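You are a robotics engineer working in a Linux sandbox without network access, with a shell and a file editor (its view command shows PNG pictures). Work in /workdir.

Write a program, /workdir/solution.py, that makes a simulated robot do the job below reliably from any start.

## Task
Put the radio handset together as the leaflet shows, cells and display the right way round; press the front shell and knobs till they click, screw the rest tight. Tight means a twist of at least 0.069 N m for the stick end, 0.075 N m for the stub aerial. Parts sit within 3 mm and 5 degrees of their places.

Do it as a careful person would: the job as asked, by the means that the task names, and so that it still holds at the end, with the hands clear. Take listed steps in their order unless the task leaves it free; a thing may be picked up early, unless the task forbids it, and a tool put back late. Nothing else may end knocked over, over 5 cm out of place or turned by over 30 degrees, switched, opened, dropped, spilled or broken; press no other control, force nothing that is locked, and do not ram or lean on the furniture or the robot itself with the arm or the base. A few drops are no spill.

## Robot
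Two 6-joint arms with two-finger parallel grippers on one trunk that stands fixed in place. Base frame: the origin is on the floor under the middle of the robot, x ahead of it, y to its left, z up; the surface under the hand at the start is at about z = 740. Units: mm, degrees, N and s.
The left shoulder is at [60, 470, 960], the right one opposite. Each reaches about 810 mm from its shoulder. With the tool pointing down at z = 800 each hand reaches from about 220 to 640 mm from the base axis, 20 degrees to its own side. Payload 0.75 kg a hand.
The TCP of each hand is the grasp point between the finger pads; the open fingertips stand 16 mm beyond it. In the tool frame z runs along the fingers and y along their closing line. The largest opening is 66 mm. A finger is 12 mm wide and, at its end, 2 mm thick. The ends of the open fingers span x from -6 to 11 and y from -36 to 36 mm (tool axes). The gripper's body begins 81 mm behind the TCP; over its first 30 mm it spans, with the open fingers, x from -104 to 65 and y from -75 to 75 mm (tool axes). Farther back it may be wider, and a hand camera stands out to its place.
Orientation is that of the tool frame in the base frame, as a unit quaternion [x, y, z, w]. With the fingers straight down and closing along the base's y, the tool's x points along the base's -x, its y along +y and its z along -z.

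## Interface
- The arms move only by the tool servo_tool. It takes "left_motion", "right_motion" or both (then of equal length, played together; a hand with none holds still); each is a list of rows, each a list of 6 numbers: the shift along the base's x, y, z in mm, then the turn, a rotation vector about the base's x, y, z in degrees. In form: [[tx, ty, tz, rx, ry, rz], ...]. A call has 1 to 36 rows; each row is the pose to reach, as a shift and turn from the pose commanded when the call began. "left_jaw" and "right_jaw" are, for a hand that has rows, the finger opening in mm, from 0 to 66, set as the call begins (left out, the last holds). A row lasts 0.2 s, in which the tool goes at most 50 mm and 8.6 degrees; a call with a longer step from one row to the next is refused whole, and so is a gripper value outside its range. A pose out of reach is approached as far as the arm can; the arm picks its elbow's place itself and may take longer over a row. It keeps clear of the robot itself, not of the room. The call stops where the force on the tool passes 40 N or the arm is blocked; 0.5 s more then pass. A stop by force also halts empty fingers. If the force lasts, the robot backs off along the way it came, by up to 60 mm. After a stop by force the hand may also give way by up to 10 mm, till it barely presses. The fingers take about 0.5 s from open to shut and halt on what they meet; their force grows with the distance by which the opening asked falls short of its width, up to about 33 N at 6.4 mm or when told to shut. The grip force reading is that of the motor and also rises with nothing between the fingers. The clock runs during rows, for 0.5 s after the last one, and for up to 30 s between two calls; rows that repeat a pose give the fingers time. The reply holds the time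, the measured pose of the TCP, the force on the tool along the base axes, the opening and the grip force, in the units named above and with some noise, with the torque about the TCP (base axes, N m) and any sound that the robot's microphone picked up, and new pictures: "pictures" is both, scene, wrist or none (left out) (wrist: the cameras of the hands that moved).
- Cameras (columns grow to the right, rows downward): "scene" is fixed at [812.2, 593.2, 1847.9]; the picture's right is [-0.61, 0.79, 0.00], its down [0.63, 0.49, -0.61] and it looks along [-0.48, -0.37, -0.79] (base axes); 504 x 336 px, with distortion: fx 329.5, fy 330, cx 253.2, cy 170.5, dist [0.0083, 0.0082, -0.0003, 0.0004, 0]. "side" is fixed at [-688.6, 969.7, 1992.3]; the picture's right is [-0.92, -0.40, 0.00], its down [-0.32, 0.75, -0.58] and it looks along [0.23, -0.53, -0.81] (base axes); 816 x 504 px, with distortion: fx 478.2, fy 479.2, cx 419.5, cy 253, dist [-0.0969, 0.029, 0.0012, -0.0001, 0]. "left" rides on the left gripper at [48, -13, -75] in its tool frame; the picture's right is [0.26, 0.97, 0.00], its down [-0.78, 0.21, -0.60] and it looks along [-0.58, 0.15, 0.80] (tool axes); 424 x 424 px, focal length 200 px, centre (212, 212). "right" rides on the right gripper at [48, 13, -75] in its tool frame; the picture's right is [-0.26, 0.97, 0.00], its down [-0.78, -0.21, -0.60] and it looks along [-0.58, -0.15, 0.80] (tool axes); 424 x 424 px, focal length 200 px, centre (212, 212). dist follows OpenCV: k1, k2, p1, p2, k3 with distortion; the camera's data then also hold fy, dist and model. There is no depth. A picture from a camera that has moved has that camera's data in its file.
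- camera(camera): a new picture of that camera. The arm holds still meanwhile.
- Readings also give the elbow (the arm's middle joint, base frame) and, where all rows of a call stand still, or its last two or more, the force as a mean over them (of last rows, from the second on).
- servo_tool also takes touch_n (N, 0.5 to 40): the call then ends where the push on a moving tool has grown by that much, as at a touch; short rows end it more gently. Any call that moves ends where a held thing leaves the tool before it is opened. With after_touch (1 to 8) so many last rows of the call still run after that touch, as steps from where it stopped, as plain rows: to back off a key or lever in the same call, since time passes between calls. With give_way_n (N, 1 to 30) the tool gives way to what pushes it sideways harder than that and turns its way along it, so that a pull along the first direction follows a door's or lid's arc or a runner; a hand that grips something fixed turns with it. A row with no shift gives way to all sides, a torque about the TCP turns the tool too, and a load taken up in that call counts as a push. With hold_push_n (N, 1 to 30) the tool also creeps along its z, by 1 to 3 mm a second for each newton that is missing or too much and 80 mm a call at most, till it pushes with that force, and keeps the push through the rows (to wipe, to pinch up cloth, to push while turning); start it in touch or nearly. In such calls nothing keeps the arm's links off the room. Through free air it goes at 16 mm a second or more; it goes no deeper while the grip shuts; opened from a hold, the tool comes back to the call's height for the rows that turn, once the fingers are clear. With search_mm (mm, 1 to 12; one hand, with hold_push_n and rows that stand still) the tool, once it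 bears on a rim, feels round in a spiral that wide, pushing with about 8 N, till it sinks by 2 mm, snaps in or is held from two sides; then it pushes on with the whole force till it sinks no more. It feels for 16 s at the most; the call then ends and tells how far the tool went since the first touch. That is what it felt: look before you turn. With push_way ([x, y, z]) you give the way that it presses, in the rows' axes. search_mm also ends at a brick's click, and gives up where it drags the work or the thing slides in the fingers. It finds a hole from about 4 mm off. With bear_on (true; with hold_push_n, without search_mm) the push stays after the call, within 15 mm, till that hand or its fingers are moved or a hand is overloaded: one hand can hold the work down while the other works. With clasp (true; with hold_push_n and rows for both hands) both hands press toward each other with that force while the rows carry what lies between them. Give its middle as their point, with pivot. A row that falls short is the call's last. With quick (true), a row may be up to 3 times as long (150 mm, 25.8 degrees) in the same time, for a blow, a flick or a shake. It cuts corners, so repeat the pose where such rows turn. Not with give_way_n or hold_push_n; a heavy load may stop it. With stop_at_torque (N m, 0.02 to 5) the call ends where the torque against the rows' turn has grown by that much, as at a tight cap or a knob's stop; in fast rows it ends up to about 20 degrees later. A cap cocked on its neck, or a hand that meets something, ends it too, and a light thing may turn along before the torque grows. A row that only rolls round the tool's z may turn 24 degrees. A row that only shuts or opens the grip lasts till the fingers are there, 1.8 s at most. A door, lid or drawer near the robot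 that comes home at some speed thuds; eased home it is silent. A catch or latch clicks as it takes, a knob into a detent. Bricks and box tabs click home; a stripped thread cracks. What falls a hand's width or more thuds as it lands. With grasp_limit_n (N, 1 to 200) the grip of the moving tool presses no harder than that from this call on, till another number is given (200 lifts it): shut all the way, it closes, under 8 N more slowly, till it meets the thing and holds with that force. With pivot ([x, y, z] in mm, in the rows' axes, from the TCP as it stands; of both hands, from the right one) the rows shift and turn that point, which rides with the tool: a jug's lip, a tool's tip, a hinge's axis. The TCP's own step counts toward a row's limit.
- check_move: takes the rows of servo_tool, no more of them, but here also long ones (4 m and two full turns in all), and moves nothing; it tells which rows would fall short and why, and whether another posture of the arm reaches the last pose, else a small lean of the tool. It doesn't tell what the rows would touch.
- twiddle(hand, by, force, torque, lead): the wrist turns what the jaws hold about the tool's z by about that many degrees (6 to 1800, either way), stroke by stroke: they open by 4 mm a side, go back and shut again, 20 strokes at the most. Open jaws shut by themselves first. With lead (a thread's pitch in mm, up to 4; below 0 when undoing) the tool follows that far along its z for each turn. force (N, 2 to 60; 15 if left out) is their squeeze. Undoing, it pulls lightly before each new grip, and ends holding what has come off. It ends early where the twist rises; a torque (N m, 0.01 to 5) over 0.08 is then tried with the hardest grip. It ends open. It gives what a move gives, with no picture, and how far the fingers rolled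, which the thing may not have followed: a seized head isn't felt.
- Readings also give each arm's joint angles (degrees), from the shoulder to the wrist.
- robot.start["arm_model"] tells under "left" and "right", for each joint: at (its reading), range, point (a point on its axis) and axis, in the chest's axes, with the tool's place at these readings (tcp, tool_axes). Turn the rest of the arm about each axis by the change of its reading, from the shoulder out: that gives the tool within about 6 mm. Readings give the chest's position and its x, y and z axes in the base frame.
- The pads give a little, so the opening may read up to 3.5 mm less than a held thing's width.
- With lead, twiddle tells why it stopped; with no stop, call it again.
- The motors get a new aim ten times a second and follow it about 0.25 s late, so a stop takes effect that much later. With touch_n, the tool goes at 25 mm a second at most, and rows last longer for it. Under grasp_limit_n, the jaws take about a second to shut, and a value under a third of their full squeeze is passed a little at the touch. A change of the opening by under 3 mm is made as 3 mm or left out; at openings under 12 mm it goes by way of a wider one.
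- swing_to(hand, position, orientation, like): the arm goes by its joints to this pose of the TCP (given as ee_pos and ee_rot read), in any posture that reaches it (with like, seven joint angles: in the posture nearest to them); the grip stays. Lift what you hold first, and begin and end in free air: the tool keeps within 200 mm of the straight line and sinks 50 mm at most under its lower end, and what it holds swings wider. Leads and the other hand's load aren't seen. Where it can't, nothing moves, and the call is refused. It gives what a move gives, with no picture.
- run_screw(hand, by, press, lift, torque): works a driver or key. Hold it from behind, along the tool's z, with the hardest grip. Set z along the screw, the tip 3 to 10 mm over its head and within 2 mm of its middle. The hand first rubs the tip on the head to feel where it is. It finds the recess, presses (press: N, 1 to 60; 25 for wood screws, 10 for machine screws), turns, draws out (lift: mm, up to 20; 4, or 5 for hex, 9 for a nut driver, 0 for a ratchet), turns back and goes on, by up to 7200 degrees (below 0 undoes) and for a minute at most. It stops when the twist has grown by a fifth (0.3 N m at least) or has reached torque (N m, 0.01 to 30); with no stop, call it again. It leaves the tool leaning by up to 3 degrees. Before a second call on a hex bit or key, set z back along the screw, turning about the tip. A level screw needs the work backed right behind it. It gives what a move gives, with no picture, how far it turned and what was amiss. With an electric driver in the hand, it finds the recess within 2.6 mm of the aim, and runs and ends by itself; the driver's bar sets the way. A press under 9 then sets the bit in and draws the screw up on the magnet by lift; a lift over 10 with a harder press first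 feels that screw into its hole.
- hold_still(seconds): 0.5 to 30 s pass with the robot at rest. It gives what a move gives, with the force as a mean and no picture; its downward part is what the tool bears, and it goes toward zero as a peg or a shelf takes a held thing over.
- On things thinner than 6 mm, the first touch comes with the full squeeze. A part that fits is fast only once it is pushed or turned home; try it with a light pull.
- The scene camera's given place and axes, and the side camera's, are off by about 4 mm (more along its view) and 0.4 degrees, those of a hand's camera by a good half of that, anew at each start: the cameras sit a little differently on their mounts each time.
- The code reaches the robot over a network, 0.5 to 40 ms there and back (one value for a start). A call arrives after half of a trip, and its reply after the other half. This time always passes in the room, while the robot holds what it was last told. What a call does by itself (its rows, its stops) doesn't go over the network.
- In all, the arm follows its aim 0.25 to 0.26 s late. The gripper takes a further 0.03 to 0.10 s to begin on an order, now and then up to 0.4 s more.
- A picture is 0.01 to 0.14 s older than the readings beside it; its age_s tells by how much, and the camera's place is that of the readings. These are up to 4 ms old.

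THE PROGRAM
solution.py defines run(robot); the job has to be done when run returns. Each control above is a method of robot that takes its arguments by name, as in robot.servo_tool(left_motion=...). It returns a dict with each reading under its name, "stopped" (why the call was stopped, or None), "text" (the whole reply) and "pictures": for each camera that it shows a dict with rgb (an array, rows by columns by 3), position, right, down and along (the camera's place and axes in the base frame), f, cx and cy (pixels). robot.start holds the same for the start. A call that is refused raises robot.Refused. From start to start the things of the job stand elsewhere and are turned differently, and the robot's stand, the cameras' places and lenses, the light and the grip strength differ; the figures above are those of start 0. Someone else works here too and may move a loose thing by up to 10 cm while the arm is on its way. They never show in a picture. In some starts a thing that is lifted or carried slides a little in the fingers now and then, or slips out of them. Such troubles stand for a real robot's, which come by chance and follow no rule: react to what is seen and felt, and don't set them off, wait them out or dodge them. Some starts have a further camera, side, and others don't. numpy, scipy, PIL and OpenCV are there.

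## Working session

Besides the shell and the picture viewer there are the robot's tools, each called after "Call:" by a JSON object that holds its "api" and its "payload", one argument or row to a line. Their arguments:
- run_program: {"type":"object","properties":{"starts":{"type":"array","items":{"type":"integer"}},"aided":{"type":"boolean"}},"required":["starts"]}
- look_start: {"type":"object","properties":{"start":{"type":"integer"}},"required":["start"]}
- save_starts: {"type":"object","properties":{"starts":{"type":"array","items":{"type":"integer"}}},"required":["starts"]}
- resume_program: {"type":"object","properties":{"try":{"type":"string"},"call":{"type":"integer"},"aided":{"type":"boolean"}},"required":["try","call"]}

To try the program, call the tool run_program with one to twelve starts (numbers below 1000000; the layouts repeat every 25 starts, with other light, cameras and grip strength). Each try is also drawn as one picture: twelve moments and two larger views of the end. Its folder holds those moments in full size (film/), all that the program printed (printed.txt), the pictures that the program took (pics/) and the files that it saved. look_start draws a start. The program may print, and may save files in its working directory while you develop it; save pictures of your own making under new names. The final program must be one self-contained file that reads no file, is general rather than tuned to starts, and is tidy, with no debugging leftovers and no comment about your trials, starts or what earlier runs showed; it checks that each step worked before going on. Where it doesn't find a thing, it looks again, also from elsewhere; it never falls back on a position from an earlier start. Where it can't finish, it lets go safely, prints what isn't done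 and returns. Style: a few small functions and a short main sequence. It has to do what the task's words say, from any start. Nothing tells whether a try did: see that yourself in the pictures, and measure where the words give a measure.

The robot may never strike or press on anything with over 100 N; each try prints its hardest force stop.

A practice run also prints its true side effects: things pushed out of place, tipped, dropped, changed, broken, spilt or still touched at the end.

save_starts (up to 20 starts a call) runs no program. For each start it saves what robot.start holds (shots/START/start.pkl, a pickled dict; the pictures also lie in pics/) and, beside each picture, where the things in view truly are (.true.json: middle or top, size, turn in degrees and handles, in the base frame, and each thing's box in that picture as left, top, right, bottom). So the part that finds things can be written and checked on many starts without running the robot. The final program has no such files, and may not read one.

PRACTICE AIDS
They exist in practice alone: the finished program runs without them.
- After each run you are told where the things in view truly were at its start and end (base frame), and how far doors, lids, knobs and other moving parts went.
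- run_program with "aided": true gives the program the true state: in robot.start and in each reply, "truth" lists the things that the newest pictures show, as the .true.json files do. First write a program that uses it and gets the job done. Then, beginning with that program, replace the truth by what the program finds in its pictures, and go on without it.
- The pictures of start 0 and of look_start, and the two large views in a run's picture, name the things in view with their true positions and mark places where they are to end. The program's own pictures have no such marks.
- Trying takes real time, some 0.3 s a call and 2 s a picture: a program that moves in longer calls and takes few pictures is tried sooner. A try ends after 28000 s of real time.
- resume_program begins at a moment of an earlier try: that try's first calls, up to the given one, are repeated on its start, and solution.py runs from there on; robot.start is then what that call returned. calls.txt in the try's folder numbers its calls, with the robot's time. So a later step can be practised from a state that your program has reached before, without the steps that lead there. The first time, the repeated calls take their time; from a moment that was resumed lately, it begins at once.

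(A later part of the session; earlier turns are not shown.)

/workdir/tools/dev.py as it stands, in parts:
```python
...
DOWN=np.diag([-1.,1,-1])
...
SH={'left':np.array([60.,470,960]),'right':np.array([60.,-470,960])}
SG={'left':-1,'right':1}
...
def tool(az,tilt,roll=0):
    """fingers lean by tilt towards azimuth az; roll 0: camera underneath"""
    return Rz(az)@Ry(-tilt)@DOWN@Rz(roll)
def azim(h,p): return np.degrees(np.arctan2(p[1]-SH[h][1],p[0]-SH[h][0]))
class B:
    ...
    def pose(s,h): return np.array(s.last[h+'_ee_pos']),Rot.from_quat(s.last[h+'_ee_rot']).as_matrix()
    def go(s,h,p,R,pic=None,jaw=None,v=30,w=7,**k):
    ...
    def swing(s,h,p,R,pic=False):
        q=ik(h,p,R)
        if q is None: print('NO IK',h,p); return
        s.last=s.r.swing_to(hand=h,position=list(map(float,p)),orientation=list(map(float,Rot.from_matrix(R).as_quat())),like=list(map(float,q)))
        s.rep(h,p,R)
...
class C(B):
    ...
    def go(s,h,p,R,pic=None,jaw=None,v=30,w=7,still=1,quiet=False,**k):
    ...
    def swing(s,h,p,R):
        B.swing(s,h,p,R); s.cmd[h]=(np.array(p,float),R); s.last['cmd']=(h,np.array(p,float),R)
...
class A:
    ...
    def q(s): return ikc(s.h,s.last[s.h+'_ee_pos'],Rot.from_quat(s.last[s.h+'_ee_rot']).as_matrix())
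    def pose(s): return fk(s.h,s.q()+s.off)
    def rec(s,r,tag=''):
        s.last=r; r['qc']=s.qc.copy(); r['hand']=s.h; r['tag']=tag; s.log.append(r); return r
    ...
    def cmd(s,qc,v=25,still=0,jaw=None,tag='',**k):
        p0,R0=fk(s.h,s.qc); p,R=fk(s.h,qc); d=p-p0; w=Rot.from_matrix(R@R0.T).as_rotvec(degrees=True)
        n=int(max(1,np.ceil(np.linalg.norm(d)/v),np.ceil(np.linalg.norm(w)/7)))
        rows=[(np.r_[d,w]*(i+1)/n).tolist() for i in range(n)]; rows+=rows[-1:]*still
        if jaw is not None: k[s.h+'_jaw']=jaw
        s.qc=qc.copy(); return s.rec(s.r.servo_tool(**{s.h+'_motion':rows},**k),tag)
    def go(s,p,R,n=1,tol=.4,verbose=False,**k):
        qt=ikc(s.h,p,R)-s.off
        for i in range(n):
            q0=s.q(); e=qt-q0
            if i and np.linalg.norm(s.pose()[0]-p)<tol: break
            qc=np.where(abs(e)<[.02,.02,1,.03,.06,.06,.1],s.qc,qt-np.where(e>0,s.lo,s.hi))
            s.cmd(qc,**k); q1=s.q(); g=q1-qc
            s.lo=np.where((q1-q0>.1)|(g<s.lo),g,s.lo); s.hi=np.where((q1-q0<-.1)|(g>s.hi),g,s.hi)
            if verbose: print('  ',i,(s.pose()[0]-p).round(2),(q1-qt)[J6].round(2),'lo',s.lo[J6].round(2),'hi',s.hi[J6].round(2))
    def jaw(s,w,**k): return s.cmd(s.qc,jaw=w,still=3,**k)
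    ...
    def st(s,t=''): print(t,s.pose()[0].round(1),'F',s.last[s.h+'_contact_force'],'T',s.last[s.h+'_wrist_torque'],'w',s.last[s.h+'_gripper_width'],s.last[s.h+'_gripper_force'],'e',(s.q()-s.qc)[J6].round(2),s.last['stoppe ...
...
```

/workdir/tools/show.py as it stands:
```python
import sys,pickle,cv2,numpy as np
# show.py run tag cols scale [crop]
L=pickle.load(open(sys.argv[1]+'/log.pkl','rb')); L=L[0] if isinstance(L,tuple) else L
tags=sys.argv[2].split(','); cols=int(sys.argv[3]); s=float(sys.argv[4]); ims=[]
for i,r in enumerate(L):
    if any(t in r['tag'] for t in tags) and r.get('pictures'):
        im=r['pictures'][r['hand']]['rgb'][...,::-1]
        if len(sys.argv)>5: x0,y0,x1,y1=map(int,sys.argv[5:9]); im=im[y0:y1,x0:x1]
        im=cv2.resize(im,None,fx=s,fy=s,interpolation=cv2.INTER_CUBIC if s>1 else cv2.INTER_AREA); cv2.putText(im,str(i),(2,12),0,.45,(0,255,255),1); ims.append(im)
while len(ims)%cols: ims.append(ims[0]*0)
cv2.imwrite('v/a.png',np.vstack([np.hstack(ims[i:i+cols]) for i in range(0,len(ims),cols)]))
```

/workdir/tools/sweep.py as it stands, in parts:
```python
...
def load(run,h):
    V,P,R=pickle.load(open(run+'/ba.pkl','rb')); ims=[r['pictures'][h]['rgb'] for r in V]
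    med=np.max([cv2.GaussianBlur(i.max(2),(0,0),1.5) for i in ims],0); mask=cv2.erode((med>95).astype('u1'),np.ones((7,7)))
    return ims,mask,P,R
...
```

View /workdir/v/a.png

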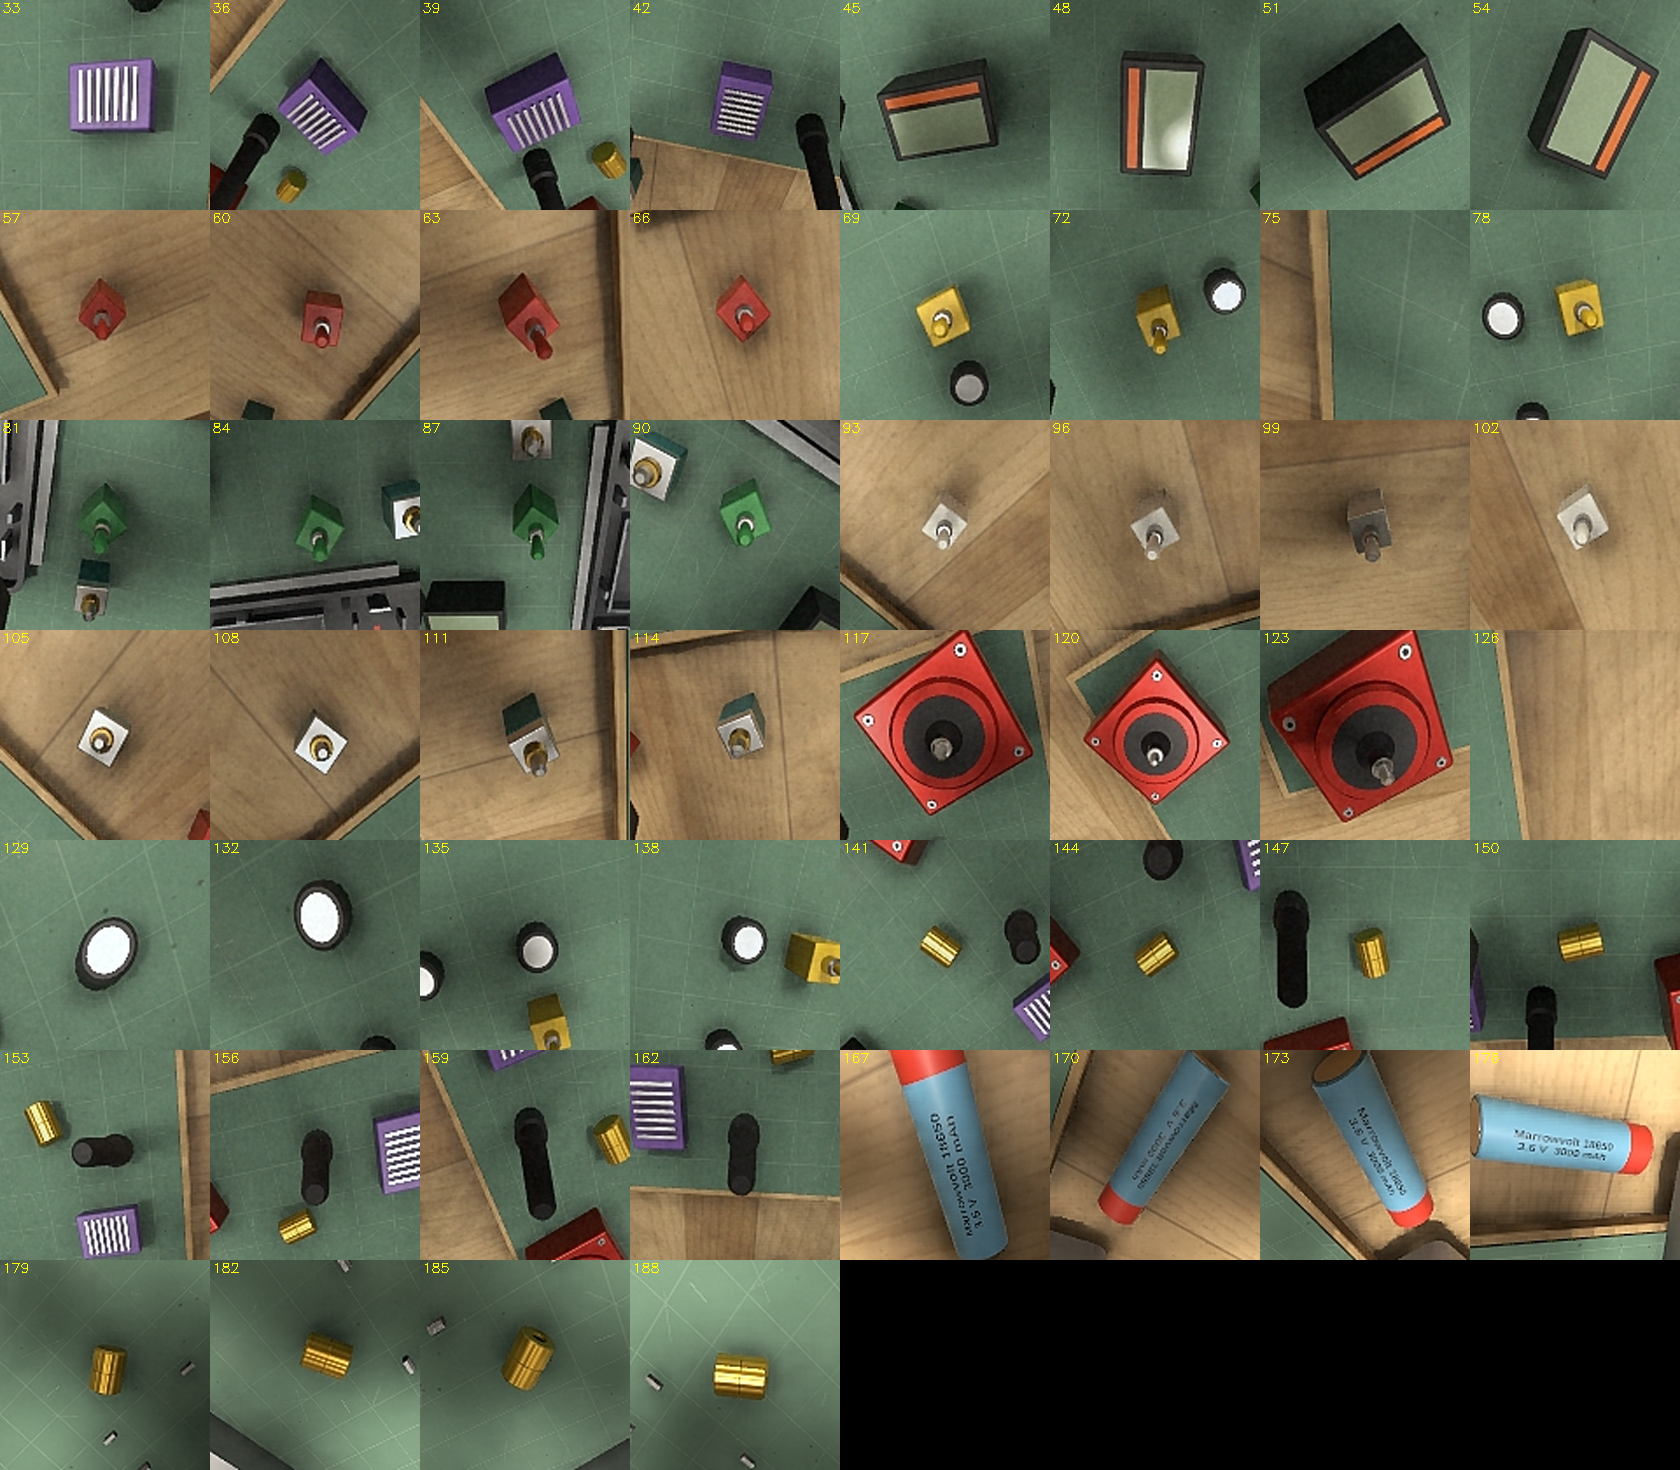

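```bash
cd /workdir && python - <<'E'
import json,glob
for s in range(25):
    a=None;b=None
    for f in sorted(glob.glob(f'shots/{s}/pics/*.true.json')):
        for t in json.load(open(f))['things']:
            if 'aerial' in t['name']: a=t['centre']
            if 'back' in t['name']: b=t['centre']
    print(s,a,b,end=' | ')
E
cat > solution.py <<'E'
import sys; sys.path.insert(0,'/workdir/tools')
from dev import *
np.set_printoptions(linewidth=200,suppress=True,precision=2)
def run(robot):
    log=[]; a=A(robot,'left',[0.49,-1.2,-0.19,-2.14,-0.39,1.72],log); b=A(robot,'right',[0]*6,log)
    b.swing([300,-470,1000],DOWN)
    R=tool(0,0,0)
    a.swing([460,169,850],R); a.jaw(16)
    a.go(np.array([460,169,805.]),R,n=2,still=1); a.cmd(a.qc,pictures='wrist',tag='p'); a.st('above')
    for z in range(795,735,-6):
        a.go(np.array([460,169,z]),R,still=2); a.st(z)
    a.cmd(a.qc,pictures='wrist',tag='p')
    z=a.pose()[0][2]
    a.go(np.array([460,169,z+2]),R,still=2); a.st('up')
    a.jaw(0); a.st('closed'); a.cmd(a.qc,pictures='wrist',tag='p')
    for dz in (10,20,40,70):
        a.go(np.array([460,169,z+dz]),R,still=2,v=5,pictures='both',tag='p'); a.st(dz)
    print([t for t in a.last['truth'] if 'back' in t['name']])
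    a.go(np.array([460,169,z+2]),R,still=2,v=5); a.st('down')
    a.jaw(16); a.go(np.array([460,169,z+60]),R,still=2,v=5,pictures='wrist',tag='p')
    pickle.dump(log,open('log.pkl','wb'))
E
```

```text
0 None None | 1 None None | 2 [495.0, -210.0, 794.0] None | 3 None None | 4 None None | 5 None None | 6 None None | 7 [495.0, -310.0, 794.0] None | 8 None None | 9 [595.0, -360.0, 794.0] None | 10 None None | 11 None None | 12 None None | 13 None None | 14 None None | 15 None None | 16 None None | 17 [495.0, -210.0, 794.0] None | 18 None None | 19 None None | 20 None None | 21 None None | 22 None None | 23 None None | 24 [595.0, -210.0, 794.0] None | 
```

Call:
{"api": "run_program", "payload": {
  "starts": [2],
  "aided": true
}}

```text
start 2: the program ran to its end; ended at 47 s after 27 calls; force stops 5, the hardest at 60 N; side effects: hs board is still touched; picture: runs/009_start2/film.png
truly, at the start (base frame, mm): handset cell middle [383.0, 492.0, 749.0], turned -31.0 degrees; handset cell middle [316.0, 293.0, 763.0], turned -126.0 degrees; radio module middle [316.0, -56.0, 763.0], turned -101.0 degrees; display unit middle [534.0, -277.0, 754.0], turned 161.0 degrees; toggle switch middle [334.0, 142.0, 778.0], turned 81.0 degrees; toggle switch middle [282.0, 6.0, 764.0], turned 135.0 degrees; toggle switch middle [419.0, -75.0, 778.0], turned -21.0 degrees; toggle switch middle [496.0, -149.0, 778.0], turned 176.0 degrees; potentiometer middle [427.0, 208.0, 774.0], turned 94.0 degrees; stick gimbal middle [551.0, -130.0, 779.0], turned 52.0 degrees; potentiometer middle [391.0, -294.0, 760.0], turned 147.0 degrees; stick gimbal middle [603.0, 54.0, 779.0], turned 85.0 degrees; stick end middle [293.0, 51.0, 749.0], turned 166.0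 degrees; stick end middle [369.0, 346.0, 761.0], turned 20.0 degrees; handset front shell middle [537.0, 335.0, 773.0], turned 103.0 degrees; stub aerial middle [495.0, -210.0, 794.0], turned -90.0 degrees
truly, at the end (base frame, mm): handset cell middle [383.0, 492.0, 749.0], turned -31.0 degrees; handset cell middle [319.0, 290.0, 763.0], turned -126.0 degrees; radio module middle [319.0, -59.0, 763.0], turned -102.0 degrees; display unit middle [534.0, -277.0, 754.0], turned 161.0 degrees; toggle switch middle [337.0, 139.0, 778.0], turned 81.0 degrees; toggle switch middle [282.0, 6.0, 764.0], turned 135.0 degrees; toggle switch middle [421.0, -78.0, 778.0], turned -22.0 degrees; toggle switch middle [498.0, -152.0, 778.0], turned 177.0 degrees; potentiometer middle [418.0, 221.0, 761.0], turned 50.0 degrees; stick gimbal middle [553.0, -133.0, 779.0], turned 51.0 degrees; potentiometer middle [391.0, -294.0, 760.0], turned 147.0 degrees; stick gimbal middle [606.0, 51.0, 779.0], turned 85.0 degrees; stick end middle [293.0, 51.0, 749.0], turned 166.0 degrees; trim knob middle [382.0, -267.0, 748.0], turned -13.0 degrees; stick end middle [374.0, 342.0, 761.0], turned 21.0 degrees; handset front shell middle [540.0, 332.0, 773.0], turned 103.0 degrees
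dings are from after the stop); the commanded pose is now the measured one 
771 [463.3 167.1 787.6] F [-5.4, 3.1, 20.3] T [0.28, 0.24, -0.09] w 15.1 6.5 e [-0.15 -5.41  0.18  0.7   2.04 -0.97] None 
765 [463.1 167.  787.7] F [-3.0, 0.6, 5.9] T [0.05, 0.03, -0.04] w 15.1 6.6 e [-0.3  -8.16  1.11  0.95  2.95 -1.16] stopped in row 3 (left hand): the force on the tool passed its limit at 40 N (the readings are from after the stop); the commanded pose is now the measured one 
759 [463.3 167.1 787.7] F [-8.3, 6.7, 32.2] T [0.52, 0.57, -0.02] w 15.1 6.3 e [ -0.44 -12.06   2.35   1.2    3.25  -1.4 ] None 
753 [463.1 166.8 787.6] F [-10.2, 9.4, 24.5] T [0.35, 0.35, 0.0] w 15.1 5.8 e [  0.03 -16.64   3.6   -0.25   4.23   0.03] stopped in row 3 (left hand): the force on the tool passed its limit at 60 N (the readings are from after the stop); the commanded pose is now the measured one 
747 [462.9 167.3 788.1] F [-4.8, 1.8, 7.2] T [0.08, 0.06, -0.06] w 15.1 6.2 e [ -0.41 -22.67   6.28   0.98   4.14  -1.11] stopped in row 4 (left hand): the force on the tool passed its limit at 47 N (the readings are from after the stop); the commanded pose is now the measured one 
741 [462.1 167.1 788.3] F [-2.9, 1.3, 0.9] T [0.1, -0.07, -0.02] w 15.1 5.8 e [ -0.4  -30.17  10.48   1.03   2.83  -1.05] stopped in row 5 (left hand): the force on the tool passed its limit at 48 N (the readings are from after the stop); the commanded pose is now the measured one 
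up [459.8 169.  795.7] F [-4.6, 2.2, 0.8] T [-0.05, -0.02, 0.01] w 16.2 0.0 e [ -0.45 -30.96  10.87   1.22   2.84  -1.14] None 
closed [460.  168.9 795.6] F [-2.5, 0.7, 0.9] T [-0.04, 0.05, 0.01] w 0.0 24.7 e [ -0.47 -31.02  11.     1.25   2.61  -1.19] None 
10 [460.8 168.7 797.6] F [-4.9, 3.0, 0.1] T [-0.1, -0.05, 0.0] w 0.0 25.1 e [ -0.52 -30.89  10.89   1.37   2.48  -1.13] None 
20 [469.2 164.6 812.9] F [-1.8, 1.6, 0.3] T [0.02, 0.02, 0.03] w 0.0 25.2 e [ -0.56 -29.03   7.78   0.83   4.05  -1.  ] None 
40 [463.4 167.2 813.4] F [0.6, 0.8, -1.6] T [-0.05, -0.1, 0.0] w 0.0 24.5 e [ -0.59 -25.94   5.22   0.74   5.08  -1.06] None 
70 [476.5 157.1 855. ] F [0.1, 1.3, -2.1] T [-0.1, -0.07, -0.03] w 0.0 24.5 e [ -0.6  -21.26  -2.57   0.65   8.7   -0.68] None 
[{'name': 'handset back shell', 'centre': [473.0, 80.0, 771.0], 'size': [180.0, 165.0, 35.0], 'yaw': -90.0, 'tilt': 0, 'foot_top_z': [754.0, 789.0]}]
down [397.9 208.9 779.7] F [1.5, -4.6, 21.2] T [-0.01, 0.05, -0.01] w 0.0 24.0 e [ -0.08 -38.3   14.65   1.23   3.93  -0.98] None
```

```bash
cd /workdir && cut -c1-260 runs/009_start2/printed.txt | head -12; python tools/show.py runs/009_start2 p 4 1.0
```

```text
above [458.  169.3 801.1] F [5.0, -2.8, -0.9] T [0.01, 0.1, 0.0] w 16.0 0.1 e [-0.11  2.56  0.09 -0.06  0.22 -0.11] None 
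795 [461.6 167.3 797.5] F [-2.6, 1.9, 1.1] T [0.05, 0.1, 0.0] w 16.0 0.0 e [ 0.32  0.1   0.8  -0.23 -0.19  0.17] None 
789 [461.4 169.1 793.5] F [0.1, -1.3, 7.6] T [0.0, 0.02, -0.02] w 15.7 0.0 e [ 0.07 -0.33 -0.09  0.21  0.14 -0.28] None 
783 [461.7 168.5 793.2] F [-4.7, 4.2, 25.1] T [-0.07, 0.27, -0.03] w 15.1 0.0 e [-0.26 -1.44 -0.21  0.44  0.81 -0.55] None 
777 [461.4 167.9 793.4] F [-3.9, 2.4, 6.9] T [-0.07, -0.02, -0.03] w 15.4 0.0 e [-0.18 -3.28 -0.28  0.21  2.03 -0.47] stopped in row 3 (left hand): the force on the tool passed its limit at 46 N (the readings are from after the stop); the commanded pose is now
771 [463.3 167.1 787.6] F [-5.4, 3.1, 20.3] T [0.28, 0.24, -0.09] w 15.1 6.5 e [-0.15 -5.41  0.18  0.7   2.04 -0.97] None 
765 [463.1 167.  787.7] F [-3.0, 0.6, 5.9] T [0.05, 0.03, -0.04] w 15.1 6.6 e [-0.3  -8.16  1.11  0.95  2.95 -1.16] stopped in row 3 (left hand): the force on the tool passed its limit at 40 N (the readings are from after the stop); the commanded pose is now t
759 [463.3 167.1 787.7] F [-8.3, 6.7, 32.2] T [0.52, 0.57, -0.02] w 15.1 6.3 e [ -0.44 -12.06   2.35   1.2    3.25  -1.4 ] None 
753 [463.1 166.8 787.6] F [-10.2, 9.4, 24.5] T [0.35, 0.35, 0.0] w 15.1 5.8 e [  0.03 -16.64   3.6   -0.25   4.23   0.03] stopped in row 3 (left hand): the force on the tool passed its limit at 60 N (the readings are from after the stop); the commanded pose is
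747 [462.9 167.3 788.1] F [-4.8, 1.8, 7.2] T [0.08, 0.06, -0.06] w 15.1 6.2 e [ -0.41 -22.67   6.28   0.98   4.14  -1.11] stopped in row 4 (left hand): the force on the tool passed its limit at 47 N (the readings are from after the stop); the commanded pose is
741 [462.1 167.1 788.3] F [-2.9, 1.3, 0.9] T [0.1, -0.07, -0.02] w 15.1 5.8 e [ -0.4  -30.17  10.48   1.03   2.83  -1.05] stopped in row 5 (left hand): the force on the tool passed its limit at 48 N (the readings are from after the stop); the commanded pose is
up [459.8 169.  795.7] F [-4.6, 2.2, 0.8] T [-0.05, -0.02, 0.01] w 16.2 0.0 e [ -0.45 -30.96  10.87   1.22   2.84  -1.14] None 
```

View /workdir/v/a.png

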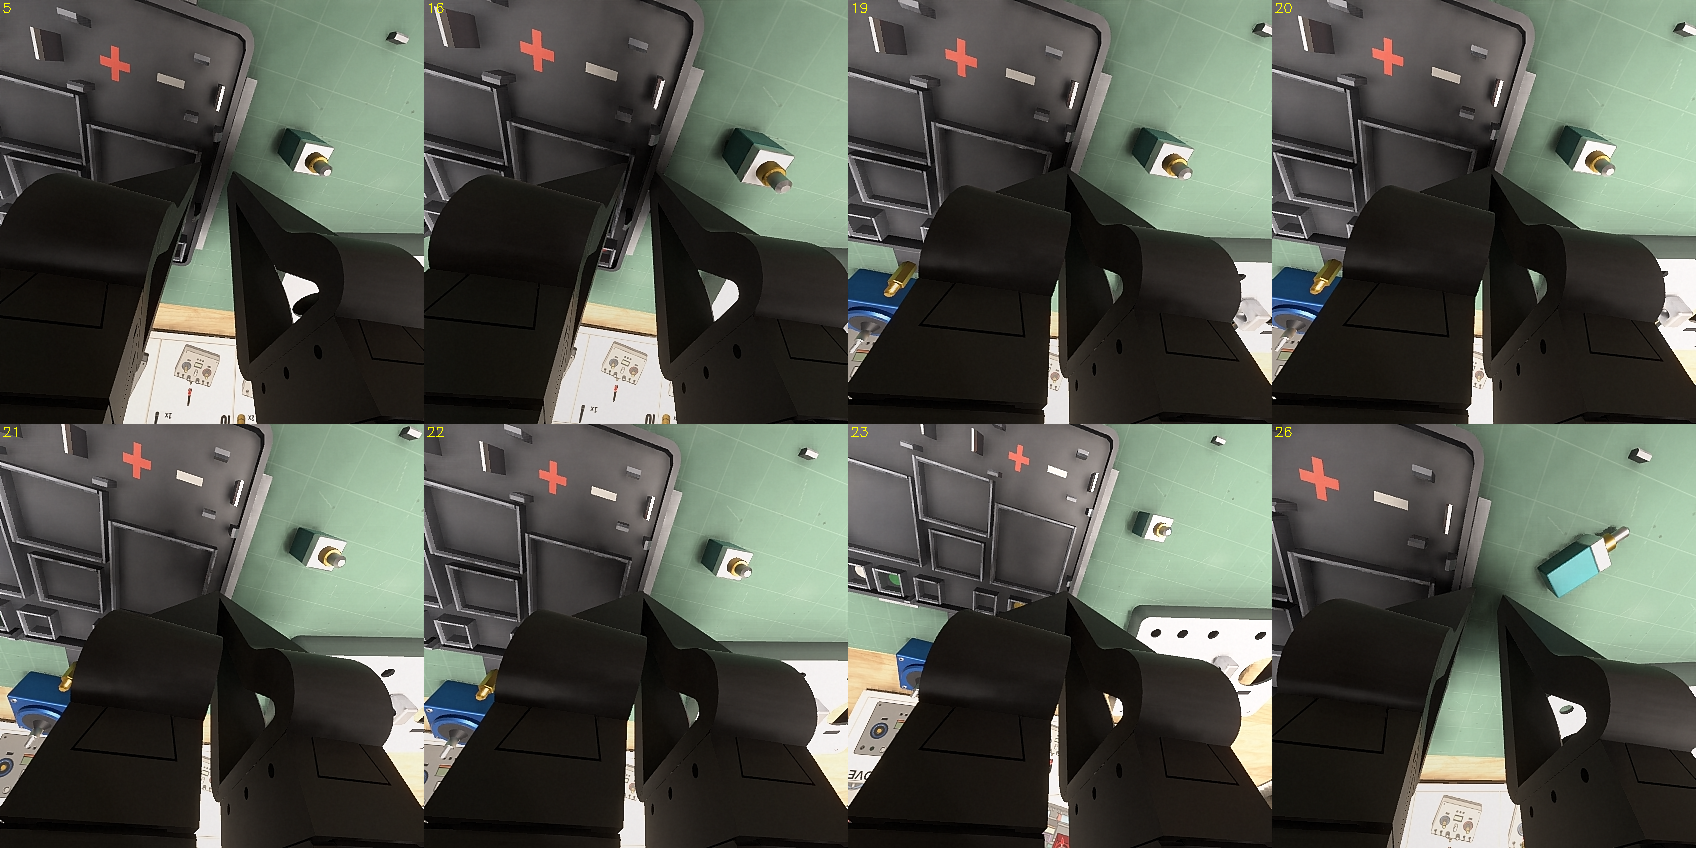

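View /workdir/runs/009_start2/film.png

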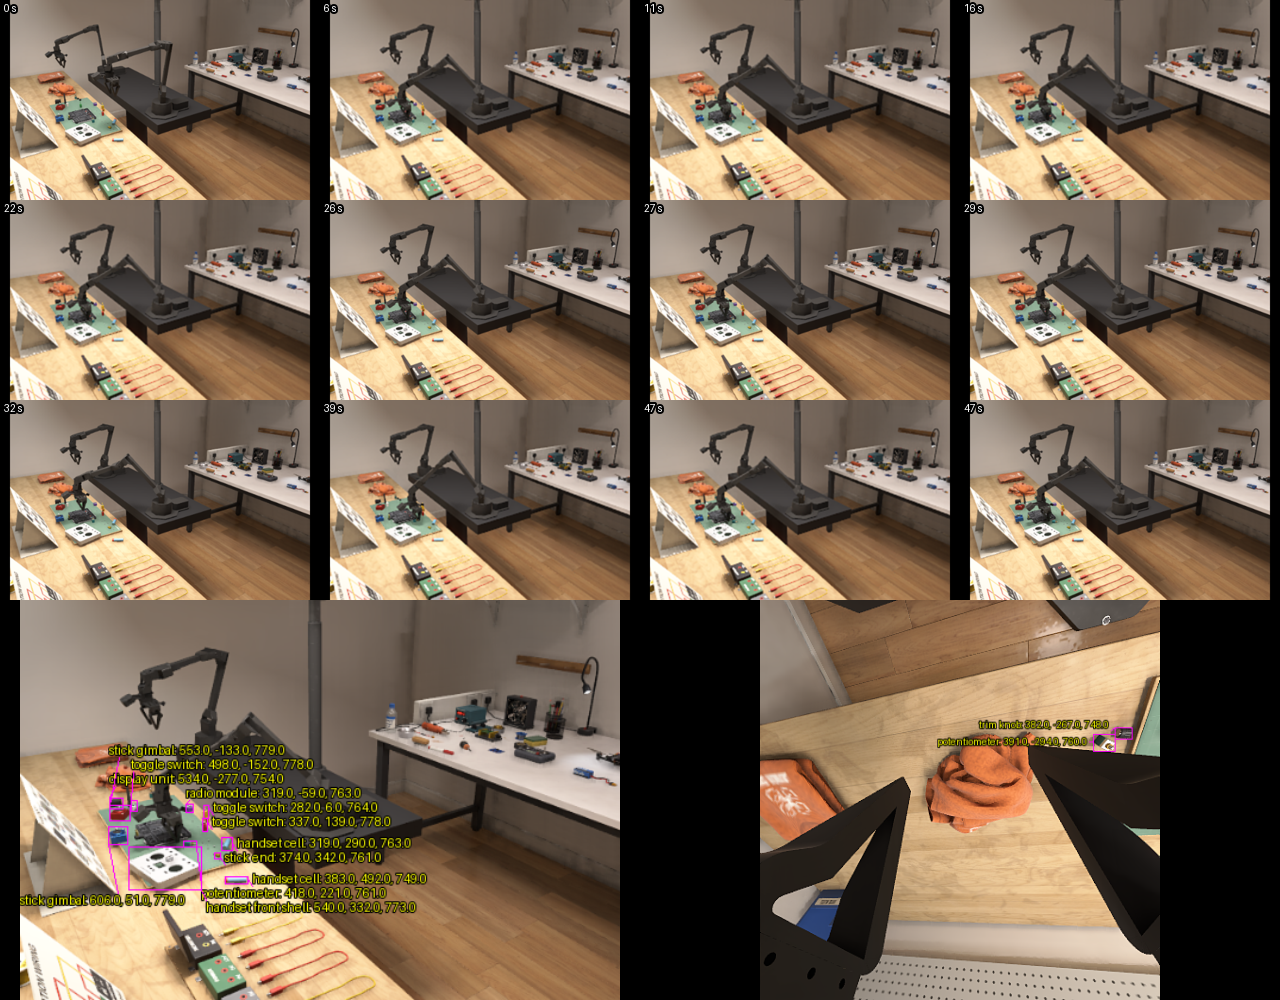

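```bash
cd /workdir && python - <<'E'
s=open('tools/dev.py').read()
s=s.replace("s.qc=qc.copy(); return s.rec(s.r.servo_tool(**{s.h+'_motion':rows},**k),tag)","s.qc=qc.copy(); r=s.rec(s.r.servo_tool(**{s.h+'_motion':rows},**k),tag)\n        if r['stopped'] and 'now the measured' in r['stopped']: s.qc=s.q()\n        return r")
s=s.replace("            s.lo=np.where((q1-q0>.1)|(g<s.lo),g,s.lo); s.hi=np.where((q1-q0<-.1)|(g>s.hi),g,s.hi)\n","")
open('tools/dev.py','w').write(s)
E
cat > solution.py <<'E'
import sys; sys.path.insert(0,'/workdir/tools')
from dev import *
np.set_printoptions(linewidth=200,suppress=True,precision=2)
def run(robot):
    log=[]; a=A(robot,'left',[0.49,-1.2,-0.19,-2.14,-0.39,1.72],log); b=A(robot,'right',[0]*6,log)
    b.swing([300,-470,1000],DOWN)
    R=tool(0,0,90); X,Y=391,80
    a.swing([X,Y,870],R); a.jaw(18)
    a.go(np.array([X,Y,815.]),R,n=2,still=1); a.cmd(a.qc,pictures='wrist',tag='p'); a.st('above')
    for z in range(800,775,-3):
        a.go(np.array([X,Y,z]),R,still=2); a.st(z)
        if a.last['left_contact_force'][2]>6: break
    a.cmd(a.qc,pictures='wrist',tag='p')
    z=a.pose()[0][2]
    a.jaw(0); a.st('closed'); a.cmd(a.qc,pictures='wrist',tag='p')
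    for dz in (5,10,20,40):
        a.go(np.array([X,Y,z+dz]),R,still=2,v=5,pictures='wrist',tag='p'); a.st(dz)
        print([t for t in a.last['truth'] if 'back' in t['name']])
        if a.last['left_contact_force'][2]<-12: break
    a.go(np.array([X,Y,z+1]),R,still=2,v=5); a.st('down')
    a.jaw(16); a.go(np.array([X,Y,z+60]),R,still=2,v=5,pictures='wrist',tag='p')
    pickle.dump(log,open('log.pkl','wb'))
E
```

```text
(no output)
```

Call:
{"api": "run_program", "payload": {
  "starts": [2],
  "aided": true
}}

```text
start 2: the program ran to its end; ended at 29 s after 17 calls; force stops 0; side effects: none; picture: runs/010_start2/film.png
truly, at the start (base frame, mm): handset cell middle [383.0, 492.0, 749.0], turned -31.0 degrees; handset cell middle [316.0, 293.0, 763.0], turned -126.0 degrees; radio module middle [316.0, -56.0, 763.0], turned -101.0 degrees; display unit middle [534.0, -277.0, 754.0], turned 161.0 degrees; toggle switch middle [334.0, 142.0, 778.0], turned 81.0 degrees; toggle switch middle [282.0, 6.0, 764.0], turned 135.0 degrees; toggle switch middle [419.0, -75.0, 778.0], turned -21.0 degrees; toggle switch middle [496.0, -149.0, 778.0], turned 176.0 degrees; potentiometer middle [427.0, 208.0, 774.0], turned 94.0 degrees; stick gimbal middle [551.0, -130.0, 779.0], turned 52.0 degrees; potentiometer middle [391.0, -294.0, 760.0], turned 147.0 degrees; stick gimbal middle [603.0, 54.0, 779.0], turned 85.0 degrees; stick end middle [293.0, 51.0, 749.0], turned 166.0 degrees; stick end middle [369.0, 346.0, 761.0], turned 20.0 degrees; handset front shell middle [537.0, 335.0, 773.0], turned 103.0 degrees; stub aerial middle [495.0, -210.0, 794.0], turned -90.0 degrees
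truly, at the end (base frame, mm): handset cell middle [383.0, 492.0, 749.0], turned -31.0 degrees; handset cell middle [316.0, 293.0, 763.0], turned -126.0 degrees; radio module middle [316.0, -56.0, 763.0], turned -101.0 degrees; display unit middle [534.0, -277.0, 754.0], turned 161.0 degrees; toggle switch middle [334.0, 142.0, 778.0], turned 81.0 degrees; toggle switch middle [282.0, 6.0, 764.0], turned 135.0 degrees; toggle switch middle [419.0, -75.0, 778.0], turned -21.0 degrees; toggle switch middle [496.0, -149.0, 778.0], turned 177.0 degrees; potentiometer middle [427.0, 208.0, 774.0], turned 94.0 degrees; stick gimbal middle [551.0, -130.0, 779.0], turned 52.0 degrees; potentiometer middle [391.0, -294.0, 760.0], turned 147.0 degrees; stick gimbal middle [603.0, 54.0, 779.0], turned 85.0 degrees; trim knob middle [382.0, -207.0, 761.0], turned -115.0 degrees; stick end middle [293.0, 51.0, 749.0], turned 166.0 degrees; trim knob middle [382.0, -267.0, 748.0], turned -13.0 degrees; stick end middle [370.0, 346.0, 761.0], turned 22.0 degrees
above [389.6  81.4 810.3] F [4.6, -4.2, -0.9] T [0.07, 0.06, -0.01] w 17.9 0.1 e [-0.12  2.63  0.29 -0.08 -0.11  0.09] None 
800 [391.   80.6 800.3] F [-0.1, -0.3, 6.6] T [0.16, 0.0, -0.02] w 17.9 0.0 e [ 0.12  0.08 -0.01 -0.02  0.24  0.01] None 
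closed [390.5  82.  797.9] F [-0.7, 0.0, 1.3] T [0.05, 0.08, 0.02] w 0.0 25.7 e [ 0.11  0.2   0.25 -0.13  0.09 -0.04] None 
5 [390.   80.7 801.7] F [0.7, 0.8, -3.0] T [-0.05, -0.09, 0.0] w 0.0 25.7 e [-0.2   2.81  0.56  0.01 -0.05  0.02] None 
[]
10 [389.5  81.6 805.5] F [4.1, -4.2, -2.0] T [-0.09, -0.07, 0.02] w 0.0 25.4 e [-0.18  2.75  0.04  0.07 -0.36  0.11] None 
[]
20 [390.3  81.4 816.6] F [0.6, 0.5, -1.5] T [-0.11, -0.08, 0.01] w 0.0 25.8 e [ 0.18  2.76  0.7   0.04 -0.13  0.17] None 
[]
40 [390.2  80.2 837.2] F [0.5, 0.2, -2.3] T [-0.1, -0.09, 0.03] w 0.0 25.6 e [-0.1   2.61  0.85 -0.02 -0.47  0.07] None 
[]
down [390.3  80.9 799.7] F [-0.1, -0.9, 1.3] T [0.12, 0.06, 0.0] w 0.0 25.8 e [ 0.26  0.12  0.28 -0.27 -0.09  0.14] None
```

```bash
cd /workdir && python tools/show.py runs/010_start2 p 4 1.0
```

```text
(no output)
```

View /workdir/v/a.png

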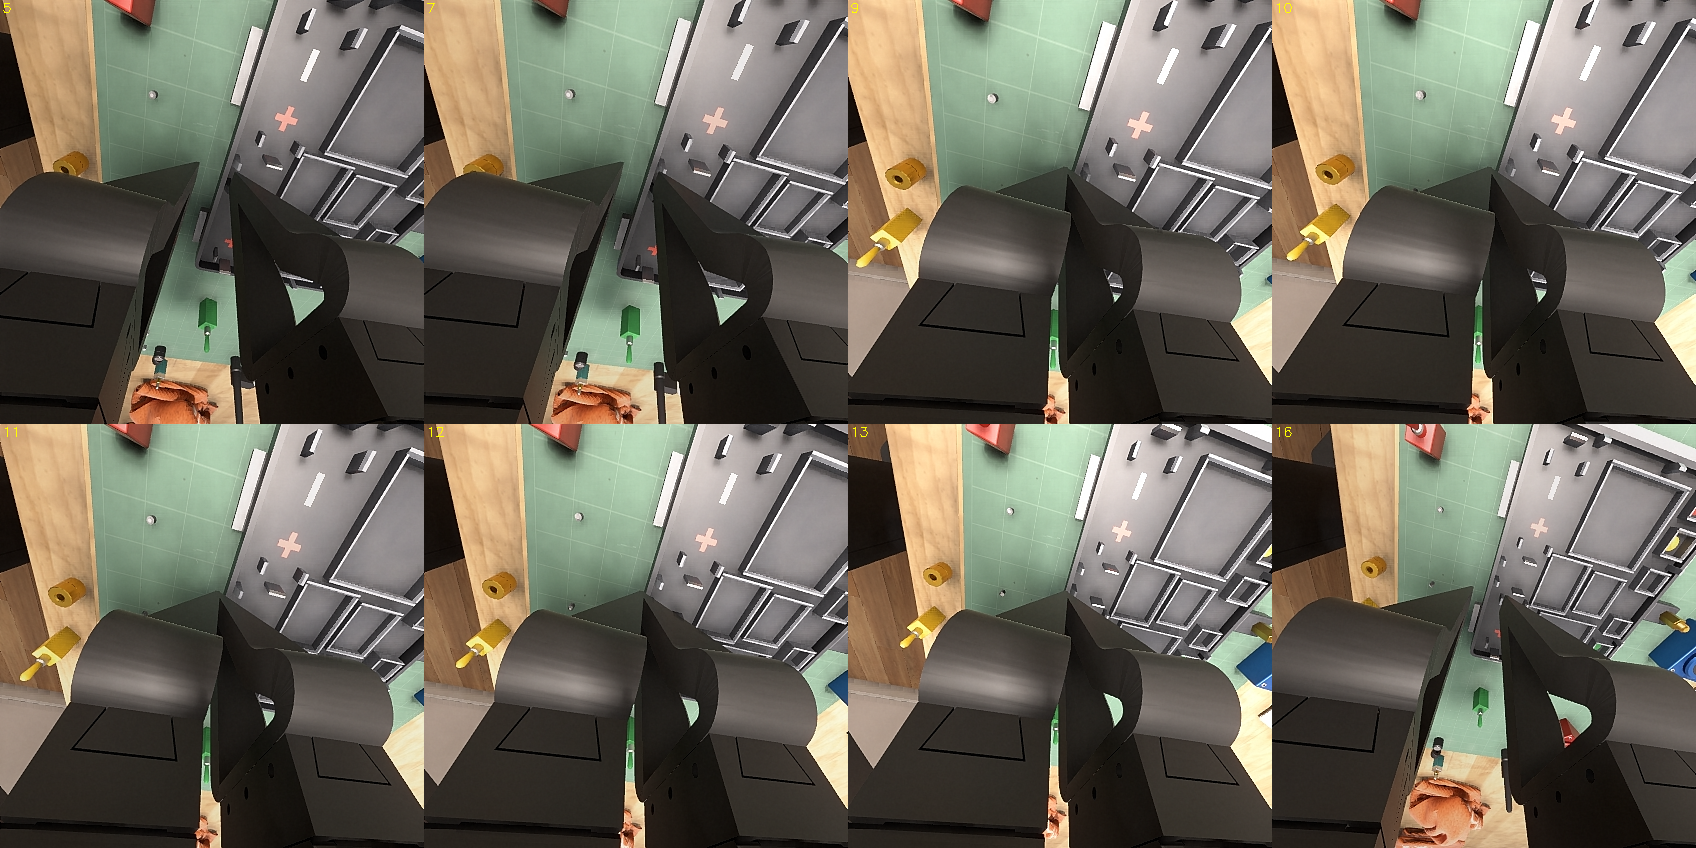

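```bash
cd /workdir
cat > solution.py <<'E'
import sys; sys.path.insert(0,'/workdir/tools')
from dev import *
SURVEY=[(400,-400,930,0,0,0),(350,-340,960,90,10,100),(480,-370,940,-60,30,140),(550,-260,940,-90,30,160),(600,-360,920,-60,30,150),(510,-70,940,60,30,160),(500,-80,940,-60,30,150),(470,-90,920,0,10,20),(580,-130,940,0,30,-150),(380,-400,920,-60,20,-150)]
def run(robot):
    log=[dict(robot.start,tag='start')]; arms={h:A(robot,h,[0]*6,log) for h in SH}
    def park(h): arms[h].swing([300,-SG[h]*470,1000],DOWN)
    park('left')
    for h in ('right','left'):
        a=arms[h]; s=SG[h]
        for x,y,z,daz,tilt,roll in SURVEY:
            p=np.array([x,y*s,z]); a.swing(p,tool(azim(h,p)+daz*s,tilt,roll*s)); a.cmd(a.qc,pictures='wrist',tag='survey')
        park(h)
    pickle.dump(log,open('log.pkl','wb'))
E
```

```text
(no output)
```

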